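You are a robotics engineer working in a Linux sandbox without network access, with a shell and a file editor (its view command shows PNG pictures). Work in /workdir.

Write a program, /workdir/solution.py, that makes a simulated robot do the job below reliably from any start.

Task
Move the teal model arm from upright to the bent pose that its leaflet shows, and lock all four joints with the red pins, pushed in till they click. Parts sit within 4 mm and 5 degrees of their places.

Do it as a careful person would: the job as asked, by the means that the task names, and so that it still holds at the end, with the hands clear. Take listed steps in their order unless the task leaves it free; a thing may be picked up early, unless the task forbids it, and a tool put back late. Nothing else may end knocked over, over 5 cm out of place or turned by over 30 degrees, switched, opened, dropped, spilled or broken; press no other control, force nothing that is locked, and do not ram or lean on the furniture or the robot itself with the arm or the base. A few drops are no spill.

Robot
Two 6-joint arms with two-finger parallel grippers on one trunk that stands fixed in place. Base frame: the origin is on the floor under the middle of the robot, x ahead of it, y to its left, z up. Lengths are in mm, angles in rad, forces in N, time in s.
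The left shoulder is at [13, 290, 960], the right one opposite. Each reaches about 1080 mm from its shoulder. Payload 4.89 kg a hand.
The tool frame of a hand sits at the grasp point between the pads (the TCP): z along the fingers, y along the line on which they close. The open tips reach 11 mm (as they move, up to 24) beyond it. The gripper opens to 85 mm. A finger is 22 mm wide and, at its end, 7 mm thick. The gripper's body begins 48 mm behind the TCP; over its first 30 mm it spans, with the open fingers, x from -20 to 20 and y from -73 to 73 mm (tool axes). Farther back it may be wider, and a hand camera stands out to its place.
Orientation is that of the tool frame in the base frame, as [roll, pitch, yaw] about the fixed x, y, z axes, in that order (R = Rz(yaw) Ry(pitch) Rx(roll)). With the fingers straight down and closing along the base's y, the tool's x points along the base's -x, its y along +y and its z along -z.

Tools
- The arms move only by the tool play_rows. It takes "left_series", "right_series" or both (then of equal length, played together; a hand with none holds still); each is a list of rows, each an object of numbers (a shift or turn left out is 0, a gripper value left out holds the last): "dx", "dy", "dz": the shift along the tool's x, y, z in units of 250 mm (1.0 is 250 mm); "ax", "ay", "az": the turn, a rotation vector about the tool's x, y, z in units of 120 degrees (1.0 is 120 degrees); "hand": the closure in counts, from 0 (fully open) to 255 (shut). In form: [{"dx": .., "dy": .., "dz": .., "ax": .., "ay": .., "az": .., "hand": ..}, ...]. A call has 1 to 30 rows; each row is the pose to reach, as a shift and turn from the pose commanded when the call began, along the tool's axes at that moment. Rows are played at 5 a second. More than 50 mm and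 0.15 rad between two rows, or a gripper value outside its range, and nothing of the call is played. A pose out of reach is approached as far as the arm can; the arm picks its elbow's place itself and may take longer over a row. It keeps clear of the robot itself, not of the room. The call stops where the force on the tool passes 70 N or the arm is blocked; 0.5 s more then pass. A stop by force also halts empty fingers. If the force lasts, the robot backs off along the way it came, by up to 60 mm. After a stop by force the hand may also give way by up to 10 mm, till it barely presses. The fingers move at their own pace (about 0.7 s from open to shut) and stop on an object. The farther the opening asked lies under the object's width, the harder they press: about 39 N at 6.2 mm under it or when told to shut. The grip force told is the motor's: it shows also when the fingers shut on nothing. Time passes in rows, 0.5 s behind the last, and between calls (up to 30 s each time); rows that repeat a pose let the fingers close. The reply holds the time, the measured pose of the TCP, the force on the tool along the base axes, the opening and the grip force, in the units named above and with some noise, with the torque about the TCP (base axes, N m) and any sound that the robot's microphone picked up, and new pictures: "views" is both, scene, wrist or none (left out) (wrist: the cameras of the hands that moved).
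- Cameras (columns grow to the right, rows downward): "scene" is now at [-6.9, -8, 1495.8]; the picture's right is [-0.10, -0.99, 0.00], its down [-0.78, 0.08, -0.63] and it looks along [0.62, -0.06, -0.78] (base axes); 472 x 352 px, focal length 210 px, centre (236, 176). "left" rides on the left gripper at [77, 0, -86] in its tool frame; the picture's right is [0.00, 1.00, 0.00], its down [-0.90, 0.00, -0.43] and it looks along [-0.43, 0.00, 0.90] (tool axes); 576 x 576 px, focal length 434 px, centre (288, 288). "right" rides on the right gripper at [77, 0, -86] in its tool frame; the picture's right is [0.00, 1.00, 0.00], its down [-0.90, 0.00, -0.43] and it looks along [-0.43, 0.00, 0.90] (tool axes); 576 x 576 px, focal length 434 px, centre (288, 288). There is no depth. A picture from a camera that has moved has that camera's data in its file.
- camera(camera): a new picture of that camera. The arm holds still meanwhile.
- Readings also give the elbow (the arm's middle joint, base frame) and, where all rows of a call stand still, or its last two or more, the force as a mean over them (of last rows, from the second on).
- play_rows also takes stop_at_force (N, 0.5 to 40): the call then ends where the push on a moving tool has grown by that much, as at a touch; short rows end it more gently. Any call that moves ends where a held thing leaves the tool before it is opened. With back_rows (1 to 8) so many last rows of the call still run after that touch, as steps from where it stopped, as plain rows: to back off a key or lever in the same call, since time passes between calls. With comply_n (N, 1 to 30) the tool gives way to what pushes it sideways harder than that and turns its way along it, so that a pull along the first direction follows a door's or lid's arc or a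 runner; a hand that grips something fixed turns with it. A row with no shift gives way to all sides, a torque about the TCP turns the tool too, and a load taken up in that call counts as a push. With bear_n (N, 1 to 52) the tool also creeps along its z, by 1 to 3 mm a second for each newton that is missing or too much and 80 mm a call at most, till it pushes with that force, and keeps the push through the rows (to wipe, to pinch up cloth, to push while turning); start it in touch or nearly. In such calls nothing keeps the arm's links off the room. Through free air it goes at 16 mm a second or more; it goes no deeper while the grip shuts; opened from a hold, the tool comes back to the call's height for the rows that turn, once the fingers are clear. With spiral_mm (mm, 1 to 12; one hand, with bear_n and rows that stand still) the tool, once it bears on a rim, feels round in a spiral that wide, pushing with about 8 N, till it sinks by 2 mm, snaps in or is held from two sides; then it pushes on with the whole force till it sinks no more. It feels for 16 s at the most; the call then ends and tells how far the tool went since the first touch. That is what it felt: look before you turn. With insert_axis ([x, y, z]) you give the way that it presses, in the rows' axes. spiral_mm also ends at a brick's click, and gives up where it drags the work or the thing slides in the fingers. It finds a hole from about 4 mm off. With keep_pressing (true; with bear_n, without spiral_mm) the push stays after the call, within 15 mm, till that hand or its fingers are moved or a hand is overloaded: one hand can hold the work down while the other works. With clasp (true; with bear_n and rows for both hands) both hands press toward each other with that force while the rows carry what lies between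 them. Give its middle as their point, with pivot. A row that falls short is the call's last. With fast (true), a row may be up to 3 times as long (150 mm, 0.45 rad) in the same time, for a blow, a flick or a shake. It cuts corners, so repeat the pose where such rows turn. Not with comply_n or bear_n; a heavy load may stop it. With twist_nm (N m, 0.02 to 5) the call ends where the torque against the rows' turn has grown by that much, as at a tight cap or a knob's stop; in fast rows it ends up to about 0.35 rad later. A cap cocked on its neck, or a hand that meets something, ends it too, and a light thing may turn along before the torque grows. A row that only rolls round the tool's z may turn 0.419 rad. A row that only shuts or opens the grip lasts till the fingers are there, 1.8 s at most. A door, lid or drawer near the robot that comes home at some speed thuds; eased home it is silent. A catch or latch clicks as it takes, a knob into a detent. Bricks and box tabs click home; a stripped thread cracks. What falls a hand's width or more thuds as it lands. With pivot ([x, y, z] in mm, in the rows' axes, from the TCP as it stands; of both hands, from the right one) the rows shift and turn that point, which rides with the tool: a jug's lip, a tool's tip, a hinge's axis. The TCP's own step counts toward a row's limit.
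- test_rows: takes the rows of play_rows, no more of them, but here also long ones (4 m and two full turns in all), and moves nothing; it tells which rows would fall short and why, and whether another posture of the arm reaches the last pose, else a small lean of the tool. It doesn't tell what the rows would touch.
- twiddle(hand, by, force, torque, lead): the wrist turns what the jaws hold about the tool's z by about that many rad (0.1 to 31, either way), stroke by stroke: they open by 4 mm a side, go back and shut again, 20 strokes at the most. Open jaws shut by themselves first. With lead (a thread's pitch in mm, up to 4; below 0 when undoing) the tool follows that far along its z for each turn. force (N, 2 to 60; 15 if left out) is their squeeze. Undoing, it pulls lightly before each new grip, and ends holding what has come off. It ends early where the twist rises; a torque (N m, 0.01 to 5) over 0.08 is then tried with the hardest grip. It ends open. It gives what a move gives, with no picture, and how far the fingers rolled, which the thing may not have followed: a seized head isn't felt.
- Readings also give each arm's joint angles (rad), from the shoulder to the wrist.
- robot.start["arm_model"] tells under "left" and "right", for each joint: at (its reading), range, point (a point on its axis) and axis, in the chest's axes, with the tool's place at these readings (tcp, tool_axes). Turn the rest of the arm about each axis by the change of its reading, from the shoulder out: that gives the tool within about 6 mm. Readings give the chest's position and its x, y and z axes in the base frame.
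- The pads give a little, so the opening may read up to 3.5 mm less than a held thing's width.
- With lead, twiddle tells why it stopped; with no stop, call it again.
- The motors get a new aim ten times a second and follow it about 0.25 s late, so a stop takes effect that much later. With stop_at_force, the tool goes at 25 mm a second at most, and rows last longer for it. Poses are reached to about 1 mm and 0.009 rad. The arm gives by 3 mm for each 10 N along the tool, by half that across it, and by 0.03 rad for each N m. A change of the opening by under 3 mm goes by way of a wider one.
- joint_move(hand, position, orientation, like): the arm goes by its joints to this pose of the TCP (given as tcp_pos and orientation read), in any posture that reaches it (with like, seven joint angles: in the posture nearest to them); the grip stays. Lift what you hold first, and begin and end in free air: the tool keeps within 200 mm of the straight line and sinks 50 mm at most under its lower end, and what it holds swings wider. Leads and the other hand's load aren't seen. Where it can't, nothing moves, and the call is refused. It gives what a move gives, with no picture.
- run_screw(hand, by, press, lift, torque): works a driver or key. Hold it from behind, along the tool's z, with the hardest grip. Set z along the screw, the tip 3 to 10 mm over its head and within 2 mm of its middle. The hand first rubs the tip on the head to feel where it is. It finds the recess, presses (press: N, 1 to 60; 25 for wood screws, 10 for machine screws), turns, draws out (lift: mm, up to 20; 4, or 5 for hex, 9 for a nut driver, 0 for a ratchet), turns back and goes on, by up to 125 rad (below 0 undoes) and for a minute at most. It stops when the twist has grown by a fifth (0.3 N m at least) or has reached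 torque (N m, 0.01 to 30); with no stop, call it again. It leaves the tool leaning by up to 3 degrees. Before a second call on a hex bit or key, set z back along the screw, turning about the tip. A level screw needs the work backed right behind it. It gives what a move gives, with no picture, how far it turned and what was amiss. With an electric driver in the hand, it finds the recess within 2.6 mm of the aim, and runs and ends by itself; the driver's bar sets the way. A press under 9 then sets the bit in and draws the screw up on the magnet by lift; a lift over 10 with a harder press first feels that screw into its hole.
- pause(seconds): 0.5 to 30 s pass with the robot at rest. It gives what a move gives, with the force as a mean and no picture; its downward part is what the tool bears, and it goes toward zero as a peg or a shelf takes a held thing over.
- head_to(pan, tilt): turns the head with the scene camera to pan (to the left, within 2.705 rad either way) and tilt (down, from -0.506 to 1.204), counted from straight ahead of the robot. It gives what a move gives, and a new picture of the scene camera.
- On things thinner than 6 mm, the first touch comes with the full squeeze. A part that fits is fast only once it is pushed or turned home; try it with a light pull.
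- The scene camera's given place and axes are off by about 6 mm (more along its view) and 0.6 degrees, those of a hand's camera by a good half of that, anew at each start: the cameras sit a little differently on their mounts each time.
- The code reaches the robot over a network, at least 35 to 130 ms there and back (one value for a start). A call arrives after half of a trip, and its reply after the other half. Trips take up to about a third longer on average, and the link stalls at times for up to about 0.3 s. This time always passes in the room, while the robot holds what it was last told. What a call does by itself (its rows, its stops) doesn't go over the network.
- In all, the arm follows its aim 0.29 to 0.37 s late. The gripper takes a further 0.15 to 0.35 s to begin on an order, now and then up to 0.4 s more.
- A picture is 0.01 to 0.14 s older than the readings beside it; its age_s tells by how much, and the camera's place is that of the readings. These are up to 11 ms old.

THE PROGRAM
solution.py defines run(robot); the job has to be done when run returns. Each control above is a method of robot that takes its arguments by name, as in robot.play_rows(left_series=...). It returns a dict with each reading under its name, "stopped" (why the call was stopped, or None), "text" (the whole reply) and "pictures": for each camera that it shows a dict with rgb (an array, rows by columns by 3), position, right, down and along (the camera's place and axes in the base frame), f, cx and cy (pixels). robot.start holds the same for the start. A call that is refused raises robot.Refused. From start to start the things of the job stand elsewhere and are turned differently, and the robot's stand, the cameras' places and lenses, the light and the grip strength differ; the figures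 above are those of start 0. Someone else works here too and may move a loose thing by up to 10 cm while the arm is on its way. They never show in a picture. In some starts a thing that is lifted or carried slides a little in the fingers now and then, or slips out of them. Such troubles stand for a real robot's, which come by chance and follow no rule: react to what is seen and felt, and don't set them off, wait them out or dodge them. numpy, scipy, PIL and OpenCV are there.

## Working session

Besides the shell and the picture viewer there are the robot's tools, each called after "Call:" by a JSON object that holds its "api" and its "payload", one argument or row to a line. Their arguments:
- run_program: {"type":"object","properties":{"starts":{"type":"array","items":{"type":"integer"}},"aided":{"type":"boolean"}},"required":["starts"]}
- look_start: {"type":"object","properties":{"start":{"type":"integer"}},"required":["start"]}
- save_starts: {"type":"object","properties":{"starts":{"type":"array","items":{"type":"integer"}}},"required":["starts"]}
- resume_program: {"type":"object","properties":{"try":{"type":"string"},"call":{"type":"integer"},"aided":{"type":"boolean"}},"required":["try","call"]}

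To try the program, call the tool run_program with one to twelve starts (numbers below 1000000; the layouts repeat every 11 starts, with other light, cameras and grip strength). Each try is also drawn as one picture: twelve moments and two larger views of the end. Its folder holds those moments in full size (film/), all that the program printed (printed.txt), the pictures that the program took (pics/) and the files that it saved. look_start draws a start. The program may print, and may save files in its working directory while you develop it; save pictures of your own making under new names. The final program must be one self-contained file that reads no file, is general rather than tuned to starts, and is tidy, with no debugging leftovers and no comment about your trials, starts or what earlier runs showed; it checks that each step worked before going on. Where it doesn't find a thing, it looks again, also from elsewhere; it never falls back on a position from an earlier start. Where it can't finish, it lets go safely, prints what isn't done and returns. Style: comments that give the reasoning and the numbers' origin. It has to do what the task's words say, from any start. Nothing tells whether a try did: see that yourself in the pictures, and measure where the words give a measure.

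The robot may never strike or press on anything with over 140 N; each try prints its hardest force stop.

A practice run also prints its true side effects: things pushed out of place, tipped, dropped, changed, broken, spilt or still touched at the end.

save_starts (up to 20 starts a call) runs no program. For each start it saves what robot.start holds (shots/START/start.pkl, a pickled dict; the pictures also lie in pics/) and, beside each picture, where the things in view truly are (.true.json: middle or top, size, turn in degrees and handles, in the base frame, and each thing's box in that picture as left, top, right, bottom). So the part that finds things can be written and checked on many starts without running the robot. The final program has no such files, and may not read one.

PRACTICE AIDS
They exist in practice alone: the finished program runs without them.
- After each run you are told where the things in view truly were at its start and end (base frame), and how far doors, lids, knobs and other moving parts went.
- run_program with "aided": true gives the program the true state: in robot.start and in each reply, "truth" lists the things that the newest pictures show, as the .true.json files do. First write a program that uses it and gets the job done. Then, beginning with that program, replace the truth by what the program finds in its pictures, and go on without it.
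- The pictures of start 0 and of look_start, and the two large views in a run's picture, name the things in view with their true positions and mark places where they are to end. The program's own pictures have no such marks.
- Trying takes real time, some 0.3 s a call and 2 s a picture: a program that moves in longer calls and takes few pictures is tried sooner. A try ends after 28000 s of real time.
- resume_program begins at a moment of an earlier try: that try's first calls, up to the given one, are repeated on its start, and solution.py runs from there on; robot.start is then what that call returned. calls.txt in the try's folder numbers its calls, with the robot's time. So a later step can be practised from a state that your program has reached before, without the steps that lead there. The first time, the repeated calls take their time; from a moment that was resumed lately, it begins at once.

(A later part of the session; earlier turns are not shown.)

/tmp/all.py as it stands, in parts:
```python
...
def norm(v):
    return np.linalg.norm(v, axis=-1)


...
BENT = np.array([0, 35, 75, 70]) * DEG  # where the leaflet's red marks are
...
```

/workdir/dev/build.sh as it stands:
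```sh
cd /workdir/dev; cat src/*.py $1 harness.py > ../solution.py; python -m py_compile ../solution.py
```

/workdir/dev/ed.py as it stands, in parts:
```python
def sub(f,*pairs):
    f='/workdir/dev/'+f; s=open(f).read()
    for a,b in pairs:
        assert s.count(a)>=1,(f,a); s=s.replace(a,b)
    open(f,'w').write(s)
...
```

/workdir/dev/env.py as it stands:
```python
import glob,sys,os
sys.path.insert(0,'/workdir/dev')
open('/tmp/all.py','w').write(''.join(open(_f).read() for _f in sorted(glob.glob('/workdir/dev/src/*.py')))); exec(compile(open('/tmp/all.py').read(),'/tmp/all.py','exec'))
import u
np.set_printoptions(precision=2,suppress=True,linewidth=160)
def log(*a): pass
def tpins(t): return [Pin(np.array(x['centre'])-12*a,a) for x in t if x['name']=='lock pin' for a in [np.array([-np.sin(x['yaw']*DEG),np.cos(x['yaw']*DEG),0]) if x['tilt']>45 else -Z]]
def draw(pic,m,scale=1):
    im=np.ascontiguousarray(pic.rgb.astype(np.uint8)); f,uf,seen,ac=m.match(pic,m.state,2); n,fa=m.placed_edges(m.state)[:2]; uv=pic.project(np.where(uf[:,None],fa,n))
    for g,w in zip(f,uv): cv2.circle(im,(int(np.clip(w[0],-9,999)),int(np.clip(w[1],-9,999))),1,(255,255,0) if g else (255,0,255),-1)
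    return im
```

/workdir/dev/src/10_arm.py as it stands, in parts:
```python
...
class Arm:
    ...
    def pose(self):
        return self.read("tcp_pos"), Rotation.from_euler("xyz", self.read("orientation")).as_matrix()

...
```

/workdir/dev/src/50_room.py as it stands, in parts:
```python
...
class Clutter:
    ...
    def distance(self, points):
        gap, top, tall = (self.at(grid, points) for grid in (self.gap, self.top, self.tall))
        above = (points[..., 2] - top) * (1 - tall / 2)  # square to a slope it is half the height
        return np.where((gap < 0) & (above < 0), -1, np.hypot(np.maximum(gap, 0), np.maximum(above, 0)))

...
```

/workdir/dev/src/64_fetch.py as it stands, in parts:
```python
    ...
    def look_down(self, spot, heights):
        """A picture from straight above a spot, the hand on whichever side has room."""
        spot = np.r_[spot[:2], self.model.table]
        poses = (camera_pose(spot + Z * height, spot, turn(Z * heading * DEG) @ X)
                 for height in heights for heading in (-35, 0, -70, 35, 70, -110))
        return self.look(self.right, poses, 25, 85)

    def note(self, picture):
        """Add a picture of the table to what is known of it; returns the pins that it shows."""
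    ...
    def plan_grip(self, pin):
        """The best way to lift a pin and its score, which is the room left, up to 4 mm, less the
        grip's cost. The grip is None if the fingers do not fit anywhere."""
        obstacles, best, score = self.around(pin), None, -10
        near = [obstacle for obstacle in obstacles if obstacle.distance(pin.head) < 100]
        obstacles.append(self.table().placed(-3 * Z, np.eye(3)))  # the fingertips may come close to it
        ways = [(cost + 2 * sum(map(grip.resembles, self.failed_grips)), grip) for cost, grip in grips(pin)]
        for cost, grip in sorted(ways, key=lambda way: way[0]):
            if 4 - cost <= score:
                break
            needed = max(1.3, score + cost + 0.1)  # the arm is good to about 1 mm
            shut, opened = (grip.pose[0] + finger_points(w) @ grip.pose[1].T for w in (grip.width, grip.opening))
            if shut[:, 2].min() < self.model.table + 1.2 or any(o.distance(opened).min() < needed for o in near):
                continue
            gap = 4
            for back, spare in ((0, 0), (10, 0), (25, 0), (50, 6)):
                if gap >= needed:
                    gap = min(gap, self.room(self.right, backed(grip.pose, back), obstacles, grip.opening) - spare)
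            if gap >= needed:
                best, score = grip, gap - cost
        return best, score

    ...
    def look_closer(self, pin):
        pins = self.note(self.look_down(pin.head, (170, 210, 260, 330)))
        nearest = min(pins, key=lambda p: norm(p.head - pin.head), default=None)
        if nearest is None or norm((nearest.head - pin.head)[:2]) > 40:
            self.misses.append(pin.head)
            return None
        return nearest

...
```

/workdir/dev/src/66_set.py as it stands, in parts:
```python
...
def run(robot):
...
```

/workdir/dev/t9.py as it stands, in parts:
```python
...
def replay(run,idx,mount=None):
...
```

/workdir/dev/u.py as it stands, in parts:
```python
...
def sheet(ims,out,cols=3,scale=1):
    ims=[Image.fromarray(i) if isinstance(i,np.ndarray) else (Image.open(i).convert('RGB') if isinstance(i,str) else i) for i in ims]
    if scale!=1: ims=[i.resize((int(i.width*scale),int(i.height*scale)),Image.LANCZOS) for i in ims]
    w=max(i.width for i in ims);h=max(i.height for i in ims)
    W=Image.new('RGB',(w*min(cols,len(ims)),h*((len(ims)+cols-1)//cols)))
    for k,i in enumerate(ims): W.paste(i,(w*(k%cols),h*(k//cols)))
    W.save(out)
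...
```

```bash
cd /workdir/dev; grep -nE '^(pins|pick|bush|roll)| pic ' ../runs/017_start16/log.txt | sed -E 's/ (t|u|f|h)-?[0-9.]+//g' | awk -F: '$1>100 && $1<200' | cut -c1-230 | head -40; echo ...; grep -E '^(pins|pick|bush|roll)| pic |^#40[0-9]' ../runs/017_start16/log.txt | sed -E 's/ (t|u|f|h)-?[0-9.]+//g' | tail -52 | head -36 | cut -c1-230
```

```text
102:#83 pic 20 right look_at_model<watch<joint_error (661,-42,776 y77) (757,-200,729 y162) (596,-98,729 y-112)
106:#86 pic 21 right look_down<survey<choose_pin (661,-42,776 y77) (757,-200,729 y162) (528,-227,744 y-166) (596,-98,729 y-112)
107:pins ([648.8, -38.3, 776.5], [0.98, -0.22, -0.0], 1.07) ([760.2, -187.9, 729.5], [-0.3, -0.95, 0.0], 0.96) ([583.8, -92.9, 729.4], [0.93, -0.37, 0.0], 0.89) ([528.6, -225.0, 738.4], [0.05, 0.03, 1.0], 0.77)
109:#88 pic 22 right look_down<survey<choose_pin (661,-42,776 y77) (757,-200,729 y162) (596,-98,729 y-112)
110:pins ([648.3, -38.0, 776.4], [0.97, -0.24, 0.0], 0.8) ([758.6, -188.1, 738.5], [-0.3, -0.95, -0.05], 0.84) ([583.5, -93.1, 729.4], [0.94, -0.34, 0.0], 1.04)
112:#90 pic 23 right look_down<survey<choose_pin (661,-42,776 y77) (757,-200,729 y162) (528,-227,744 y-166) (596,-98,729 y-112)
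113:pins ([649.1, -39.0, 776.5], [0.97, -0.23, 0.0], 0.92) ([584.4, -93.2, 729.4], [0.93, -0.37, -0.0], 1.1)
115:#92 pic 24 right look_down<survey<choose_pin (661,-42,776 y77) (757,-200,729 y162) (528,-227,744 y-166) (596,-98,729 y-112)
116:pins ([759.8, -187.7, 729.5], [-0.28, -0.96, 0.0], 0.89) ([583.6, -93.2, 729.4], [0.93, -0.37, -0.0], 0.9) ([527.8, -225.8, 735.1], [0.03, 0.03, 1.0], 0.77) ([648.5, -38.6, 776.5], [0.98, -0.22, -0.0], 1.05)
118:#94 pic 25 right look_down<survey<choose_pin (661,-42,776 y77) (757,-200,729 y162) (596,-98,729 y-112)
119:pins ([648.3, -38.1, 776.4], [0.97, -0.24, -0.0], 0.79) ([760.1, -187.8, 729.5], [-0.31, -0.95, 0.0], 0.73) ([583.7, -93.0, 729.4], [0.93, -0.36, 0.0], 1.05)
121:#96 pic 26 right look_down<survey<choose_pin (661,-42,776 y77) (757,-200,729 y162) (528,-227,744 y-166) (596,-98,729 y-112)
122:pins ([649.0, -38.8, 776.4], [0.97, -0.23, -0.0], 0.88) ([584.4, -93.1, 729.4], [0.93, -0.37, -0.0], 1.12)
124:#98 pic 27 right look_down<survey<choose_pin (661,-42,776 y77) (757,-200,729 y162) (528,-227,744 y-166) (596,-98,729 y-112)
125:pins ([760.2, -188.1, 729.5], [-0.28, -0.96, 0.0], 0.92) ([583.9, -93.2, 729.4], [0.93, -0.38, 0.0], 0.87) ([649.0, -38.3, 776.5], [0.97, -0.23, -0.0], 1.05) ([527.9, -225.8, 735.0], [0.04, 0.0, 1.0], 0.71)
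127:#100 pic 28 right look_down<survey<choose_pin (661,-42,776 y77) (757,-200,729 y162) (596,-98,729 y-112)
128:pins ([760.1, -187.7, 729.5], [-0.3, -0.95, 0.0], 0.75) ([583.6, -92.8, 729.4], [0.93, -0.37, 0.0], 1.0) ([646.7, -37.6, 776.4], [0.98, -0.21, -0.0], 0.69)
130:#102 pic 29 right look_down<survey<choose_pin (661,-42,776 y77) (757,-200,729 y162) (528,-227,744 y-166) (596,-98,729 y-112)
131:pins ([648.6, -38.9, 776.4], [0.97, -0.23, -0.0], 0.89) ([584.0, -93.1, 729.4], [0.93, -0.37, -0.0], 1.11) ([527.5, -229.4, 729.4], [0.06, -1.0, -0.0], 0.78)
133:#104 pic 30 right look_down<survey<choose_pin (661,-42,776 y77) (757,-200,729 y162) (528,-227,744 y-166) (596,-98,729 y-112)
134:pins ([649.0, -37.9, 776.5], [0.97, -0.23, -0.0], 1.04) ([760.6, -187.7, 729.4], [-0.29, -0.96, 0.0], 0.92) ([584.1, -92.6, 729.4], [0.93, -0.36, 0.0], 0.88) ([528.1, -225.5, 735.6], [0.03, 0.01, 1.0], 0.74)
136:#106 pic 31 right look_down<survey<choose_pin (661,-42,776 y77) (757,-200,729 y162) (596,-98,729 y-112)
137:pins ([646.3, -38.0, 776.4], [0.98, -0.22, -0.0], 0.68) ([759.7, -188.2, 729.5], [-0.31, -0.95, 0.0], 0.75) ([583.5, -93.1, 729.4], [0.93, -0.37, 0.0], 1.08)
139:#108 pic 32 right look_down<survey<choose_pin (661,-42,776 y77) (757,-200,729 y162) (528,-227,744 y-166) (596,-98,729 y-112)
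140:pins ([649.0, -38.3, 776.5], [0.97, -0.23, 0.0], 0.96) ([584.3, -93.1, 729.4], [0.93, -0.36, -0.0], 1.11)
142:#110 pic 33 right look_down<survey<choose_pin (661,-42,776 y77) (757,-200,729 y162) (528,-227,744 y-166) (596,-98,729 y-112)
143:pins ([648.8, -38.3, 776.5], [0.98, -0.22, -0.0], 1.03) ([760.2, -187.8, 729.5], [-0.33, -0.94, 0.0], 0.9) ([583.8, -93.0, 729.4], [0.93, -0.38, 0.0], 0.88) ([528.4, -225.2, 737.3], [0.03, 0.02, 1.0], 0.77)
145:#112 pic 34 right look_down<survey<choose_pin (661,-42,776 y77) (757,-200,729 y162) (596,-98,729 y-112)
146:pins ([759.9, -188.0, 729.5], [-0.3, -0.95, 0.0], 0.74) ([583.5, -92.9, 729.4], [0.93, -0.37, 0.0], 1.09)
148:#114 pic 35 right look_down<survey<choose_pin (661,-42,776 y77) (757,-200,729 y162) (528,-227,744 y-166) (596,-98,729 y-112)
149:pins ([645.8, -37.8, 782.7], [0.38, -0.03, 0.92], 1.09) ([584.3, -93.2, 729.4], [0.93, -0.36, -0.0], 1.11)
151:#116 pic 36 right look_down<survey<choose_pin (661,-42,776 y77) (757,-200,729 y162) (528,-227,744 y-166) (596,-98,729 y-112)
152:pins ([648.8, -38.2, 776.5], [0.97, -0.22, -0.0], 1.05) ([759.5, -188.0, 729.4], [-0.3, -0.95, -0.0], 0.89) ([583.8, -93.1, 729.4], [0.93, -0.37, -0.0], 0.88) ([528.2, -225.6, 736.4], [0.03, 0.01, 1.0], 0.8)
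154:#118 pic 37 right look_down<survey<choose_pin (661,-42,776 y77) (757,-200,729 y162) (596,-98,729 y-112)
155:pins ([648.4, -38.3, 776.4], [0.97, -0.24, 0.0], 0.88) ([760.0, -188.1, 729.5], [-0.31, -0.95, 0.0], 0.75) ([583.6, -93.2, 729.4], [0.94, -0.35, 0.0], 1.05)
157:#120 pic 38 right look_down<survey<choose_pin (661,-42,776 y77) (757,-200,729 y162) (528,-227,744 y-166) (596,-98,729 y-112)
158:pins ([648.8, -39.0, 776.5], [0.97, -0.23, 0.0], 0.91) ([584.0, -93.2, 729.4], [0.93, -0.35, -0.0], 1.1)
160:#122 pic 39 right look_down<look_closer<choose_pin (757,-200,729 y162) (528,-227,744 y-166) (596,-98,729 y-112)
161:pins ([527.8, -226.8, 734.9], [-0.0, 0.01, 1.0], 0.98)
163:#124 pic 40 right pick<fetch_pin<lock (757,-200,729 y162) (528,-227,744 y-166) (596,-98,729 y-112)
...
#334 pic 86 right look_down<look_closer<choose_pin (730,-238,729 y-150) (656,9,828 y87)
pins ([724.0, -226.6, 729.0], [0.51, -0.86, 0.0], 0.77)
#337 pic 87 right pick<fetch_pin<lock (730,-238,729 y-150) (656,9,828 y87)
pick [723.97, -226.64, 729.01] [723.66, -226.74, 728.91] [0.51, -0.86, -0.0] 0.87 open 30.0 tool z [0.0, -0.0, -1.0]
#351 pic 88 right pick<fetch_pin<lock (523,-16,729 y-90) (621,-36,774 y134) (656,9,828 y87)
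pick [509.91, -14.7, 728.85] [510.86, -15.48, 728.88] [1.0, -0.0, -0.0] 1.02 open 32 tool z [0.77, -0.0, -0.64]
#360 pic 89 right check_load<insert<_ins (661,-42,776 y77) (615,67,870 y-90) (621,-36,774 y135) (656,9,828 y88)
#369 pic 90 right confirm<lock<work (661,-42,776 y77) (646,67,870 y-90) (621,-36,774 y135) (656,9,828 y88)
bush 2 [-0.34, -0.36, 0.65] 0.96
#371 pic 91 right look_at_model<watch<joint_error (661,-42,776 y77) (646,67,870 y-90) (656,9,828 y88)
#380 pic 92 right bend<work<run (660,-42,776 y76) (647,67,870 y-91) (656,9,828 y87)
#382 pic 93 right bend<work<run (660,-42,776 y76) (647,67,870 y-91) (656,9,828 y87)
#386 pic 94 right look_at_model<watch<joint_error (661,-42,776 y77) (646,67,870 y-90) (656,9,828 y88)
#389 pic 95 right look_down<survey<choose_pin (661,-42,776 y77) (646,67,870 y-90) (621,-36,774 y135) (656,9,828 y88)
pins ([649.2, -38.1, 775.8], [0.97, -0.24, 0.0], 0.99)
#391 pic 96 right look_down<survey<choose_pin (661,-42,776 y77) (646,67,870 y-90) (656,9,828 y88)
pins ([648.4, -38.3, 775.8], [0.97, -0.23, -0.0], 0.84)
#393 pic 97 right look_down<survey<choose_pin (661,-42,776 y77) (646,67,870 y-90) (621,-36,774 y135) (656,9,828 y88)
pins ([649.2, -38.5, 775.8], [0.97, -0.26, 0.0], 0.77)
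#396 pic 98 right look_down<look_closer<choose_pin (661,-42,776 y77) (646,67,870 y-90) (621,-36,774 y135) (656,9,828 y88)
pins ([648.7, -38.7, 775.9], [0.97, -0.23, 0.0], 0.65)
#399 pic 99 right pick<fetch_pin<lock (661,-42,776 y77) (646,67,870 y-90) (621,-36,774 y135) (656,9,828 y88)
pick [648.65, -38.66, 775.88] [649.06, -38.71, 775.85] [0.97, -0.24, 0.0] 0.71 open 23.0 tool z [0.76, -0.03, -0.65]
#400 t=960 r pick<fetch_pin<lock 2 [600.3, -37.9, 821.6] F [-0.3, 0.7, -0.1] w 23.2 
#401 t=961 r pick<fetch_pin<lock 2 [616.2, -37.7, 810.0] F [1.2, 0.9, 0.1] w 23.2 
#402 t=962 r settle<pick<fetch_pin 2 [615.2, -38.4, 810.0] F [-0.5, -0.3, 0.2] w 23.2 
#403 t=964 r pick<fetch_pin<lock 6 [628.0, -38.7, 797.0] F [-0.2, -0.6, -0.3] w 23.2 
#404 t=966 r settle<pick<fetch_pin 2 [630.7, -39.5, 796.3] F [0.3, -0.2, 0.1] w 23.2 
#405 t=968 r grip<pick<fetch_pin 4 [630.6, -39.7, 796.2] F [-0.4, -0.3, -1.0] w 18.6 
#406 t=970 r pick<fetch_pin<lock 6 [630.8, -38.6, 847.5] F [-0.9, -0.3, 0.1] w 17.9  heard: pop
#407 t=974 r travel<lay_out<fetch_pin 12 [492.0, -17.1, 790.2] F [-0.6, -0.3, -0.6] w 17.8  heard: thud
#408 t=976 r lay_out<fetch_pin<lock 2 [492.4, -15.7, 756.6] F [0.7, -0.1, -0.8] w 17.8  heard: thud
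#409 t=978 r lay_out<fetch_pin<lock 8 [491.4, -14.6, 751.1] F [0.2, -0.1, 0.2] w 17.8 stopped in row 7 (right hand): the force on the tool changed
#413 pic 100 right pick<fetch_pin<lock (521,-15,729 y90) (646,67,870 y-90) (656,9,828 y88)
pick [509.98, -14.64, 728.77] [508.84, -14.69, 728.79] [1.0, -0.02, -0.0] 1.03 open 32 tool z [0.77, -0.0, -0.64]
#423 pic 101 right check_load<insert<_ins (609,122,825 y90) (646,67,870 y-90) (656,9,828 y88)
```

```bash
cd /workdir/dev; cat > t11.py <<'EOF'
from env import *
P=u.run(sys.argv[1]); u.sheet([P[int(i)]['rgb'] for i in sys.argv[2:]],'/workdir/pics/a.png',3,0.75)
EOF
python t11.py 017_start16 19 26 98 99 100 101;  python t11.py 017_start16 26 98 99
```

```text
(no output)
```

View /workdir/pics/a.png

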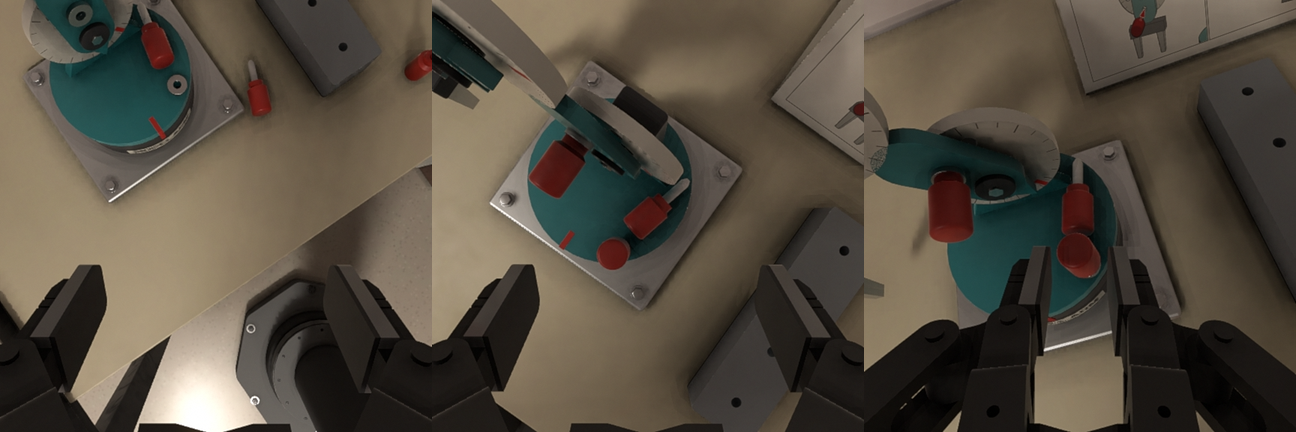

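```bash
cd /workdir/dev; cat > e1.py <<'EOF'
from ed import *
sub('src/64_fetch.py',
('''            if shut[:, 2].min() < self.model.table + 1.2 or any(o.distance(opened).min() < needed for o in near):
                continue
''','''            if shut[:, 2].min() < self.model.table + 1.2 or any(o.distance(opened).min() < needed for o in near):
                continue
            if any(o.distance(shut).min() < 1 for o in near):  # they would catch a neighbour too
                continue
'''),
('''        pins = self.note(self.look_down(pin.head, (170, 210, 260, 330)))
        nearest = min(pins, key=lambda p: norm(p.head - pin.head), default=None)
''','''        picture = self.look_down(pin.head, (170, 210, 260, 330))
        if picture is None:  # the model is in the way: the last look before the grip has to do
            return pin
        nearest = min(self.note(picture), key=lambda p: norm(p.head - pin.head), default=None)
'''))
EOF
python e1.py
cat > t12.py <<'EOF'
from t9 import *
import time
for idx,ang,pinned in (([24,25,26],BENT*0,[]),([95,96,97,98],BENT,[0,1,2])):
    J,pics=replay('017_start16',idx); m=J.model; m.state[4:8]=ang; m.pinned=pinned
    for p in pics: J.note(p)
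    for p in J.loose:
        t=time.time(); g,s=J.plan_grip(p); print(p.head,g and (g.pose[1][:,2],g.pose[1][:,1],g.opening),s,time.time()-t)
EOF
python t12.py; cat mc.py; sed -n 76,86p ../runs/017_start16/calls.txt | cut -c1-120
```

```text
[649.19 -38.69 776.32] (array([ 0.49, -0.11, -0.87]), array([0.23, 0.97, 0.  ]), 23.0) -1.611648554590892 5.275329113006592
[584.64 -93.02 729.32] (array([-0.,  0., -1.]), array([-0.93,  0.36,  0.  ]), 60.0) 3.0 1.0506956577301025
[ 760.18 -187.72  729.34] (array([-0., -0., -1.]), array([ 0.31,  0.95, -0.  ]), 60.0) 3.0 0.8300189971923828
[ 528.07 -225.82  735.07] (array([ 0.68, -0.02, -0.73]), array([-0.  ,  1.  , -0.03]), 30.0) 3.2333333333333334 0.09918689727783203
[648.48 -38.75 776.42] None -10 5.814162492752075
from env import *
import time
st=u.start(0)
class R: start=st
J=Job(R); m=J.model; m.state[:5]=655,-5,720,0,0; J.located=True
holder=Solid((645,-170,734.5),(91,26,15)); n=np.array([-np.sin(60*DEG),0,.5]); leaf=Solid(np.array([781,-275,720])+np.array([.5,0,.866])*153-n*20,(20,210,153),turn(Y*30*DEG))
J.clutter=[holder,leaf]; rng=np.random.default_rng(int(sys.argv[1])); bad=[];N=0;kinds={}; t0=time.time()
while time.time()-t0<float(sys.argv[2]):
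    k=rng.integers(0,4); m.state[4:8]=np.where(np.arange(4)<=k,BENT,0); m.pinned=list(range(k))
    a=rng.uniform(0,6.28); ax=np.array([np.cos(a),np.sin(a),0]); h=np.array([rng.uniform(490,790),rng.uniform(-320,90),0.]); h[2]=support(m,h)+9
    pin=Pin(h,ax); pts=np.concatenate([s.skin(4) for s in pin.solids()])+Z*.3; c=clearance(pts,[*m.solids(),holder,leaf])
    if c<0: continue
    J.loose=[pin]; g,s=J.plan_grip(pin); N+=1; kinds[g.width if g else None]=kinds.get(g.width if g else None,0)+1
    if not g: bad.append((int(k),h.round().astype(int).tolist(),int(a/DEG),round(float(c),1)))
print(N,kinds); print(*bad,sep='\n')
76 176.2 s play_rows
77 178.0 s play_rows
78 179.9 s play_rows
79 182.2 s play_rows
80 184.5 s play_rows
81 184.6 s camera
82 186.7 s play_rows
83 186.7 s camera
84 188.4 s play_rows
85 193.8 s play_rows
86 193.9 s camera
```

```bash
cd /workdir/dev; nproc; sed -e 's/h=np.array(\[rng.uniform(490,790),rng.uniform(-320,90),0.\]); h\[2\]=support(m,h)+9/h=np.array([rng.uniform(600,670),rng.uniform(-60,50),0.]); h[2]=776/' -e 's/    if c<0: continue/    if c<0 or norm(pin.at(3)[:2]-m.state[:2])>53: continue/' mc.py > mc2.py; for s in 1 2 3; do OMP_NUM_THREADS=1 python mc2.py $s 200 > /tmp/mc$s.txt & done; wait; cat /tmp/mc?.txt
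```

```text
2
30 {6.0: 4, 18.0: 17, None: 6, 48.0: 3}
(3, [645, 34, 776], 22, 0.5)
(3, [654, -37, 776], 88, 0.5)
(3, [646, -13, 776], 260, 0.5)
(3, [653, 6, 776], 284, 0.5)
(0, [655, -28, 776], 182, 0.5)
(2, [647, 33, 776], 286, 0.5)
30 {18.0: 23, None: 4, 48.0: 3}
(3, [646, 2, 776], 98, 0.5)
(3, [645, -20, 776], 88, 0.5)
(2, [648, 38, 776], 225, 0.5)
(3, [669, 46, 776], 215, 0.5)
29 {None: 7, 18.0: 22}
(3, [656, 4, 776], 85, 0.5)
(2, [652, 19, 776], 107, 0.5)
(2, [658, 12, 776], 78, 0.5)
(2, [652, 23, 776], 64, 0.5)
(2, [647, 14, 776], 212, 0.5)
(3, [646, 36, 776], 201, 0.5)
(2, [647, 8, 776], 116, 0.5)
```

```bash
cd /workdir/dev; sh build.sh; cp -r src /tmp/src_018
```

```text
(no output)
```

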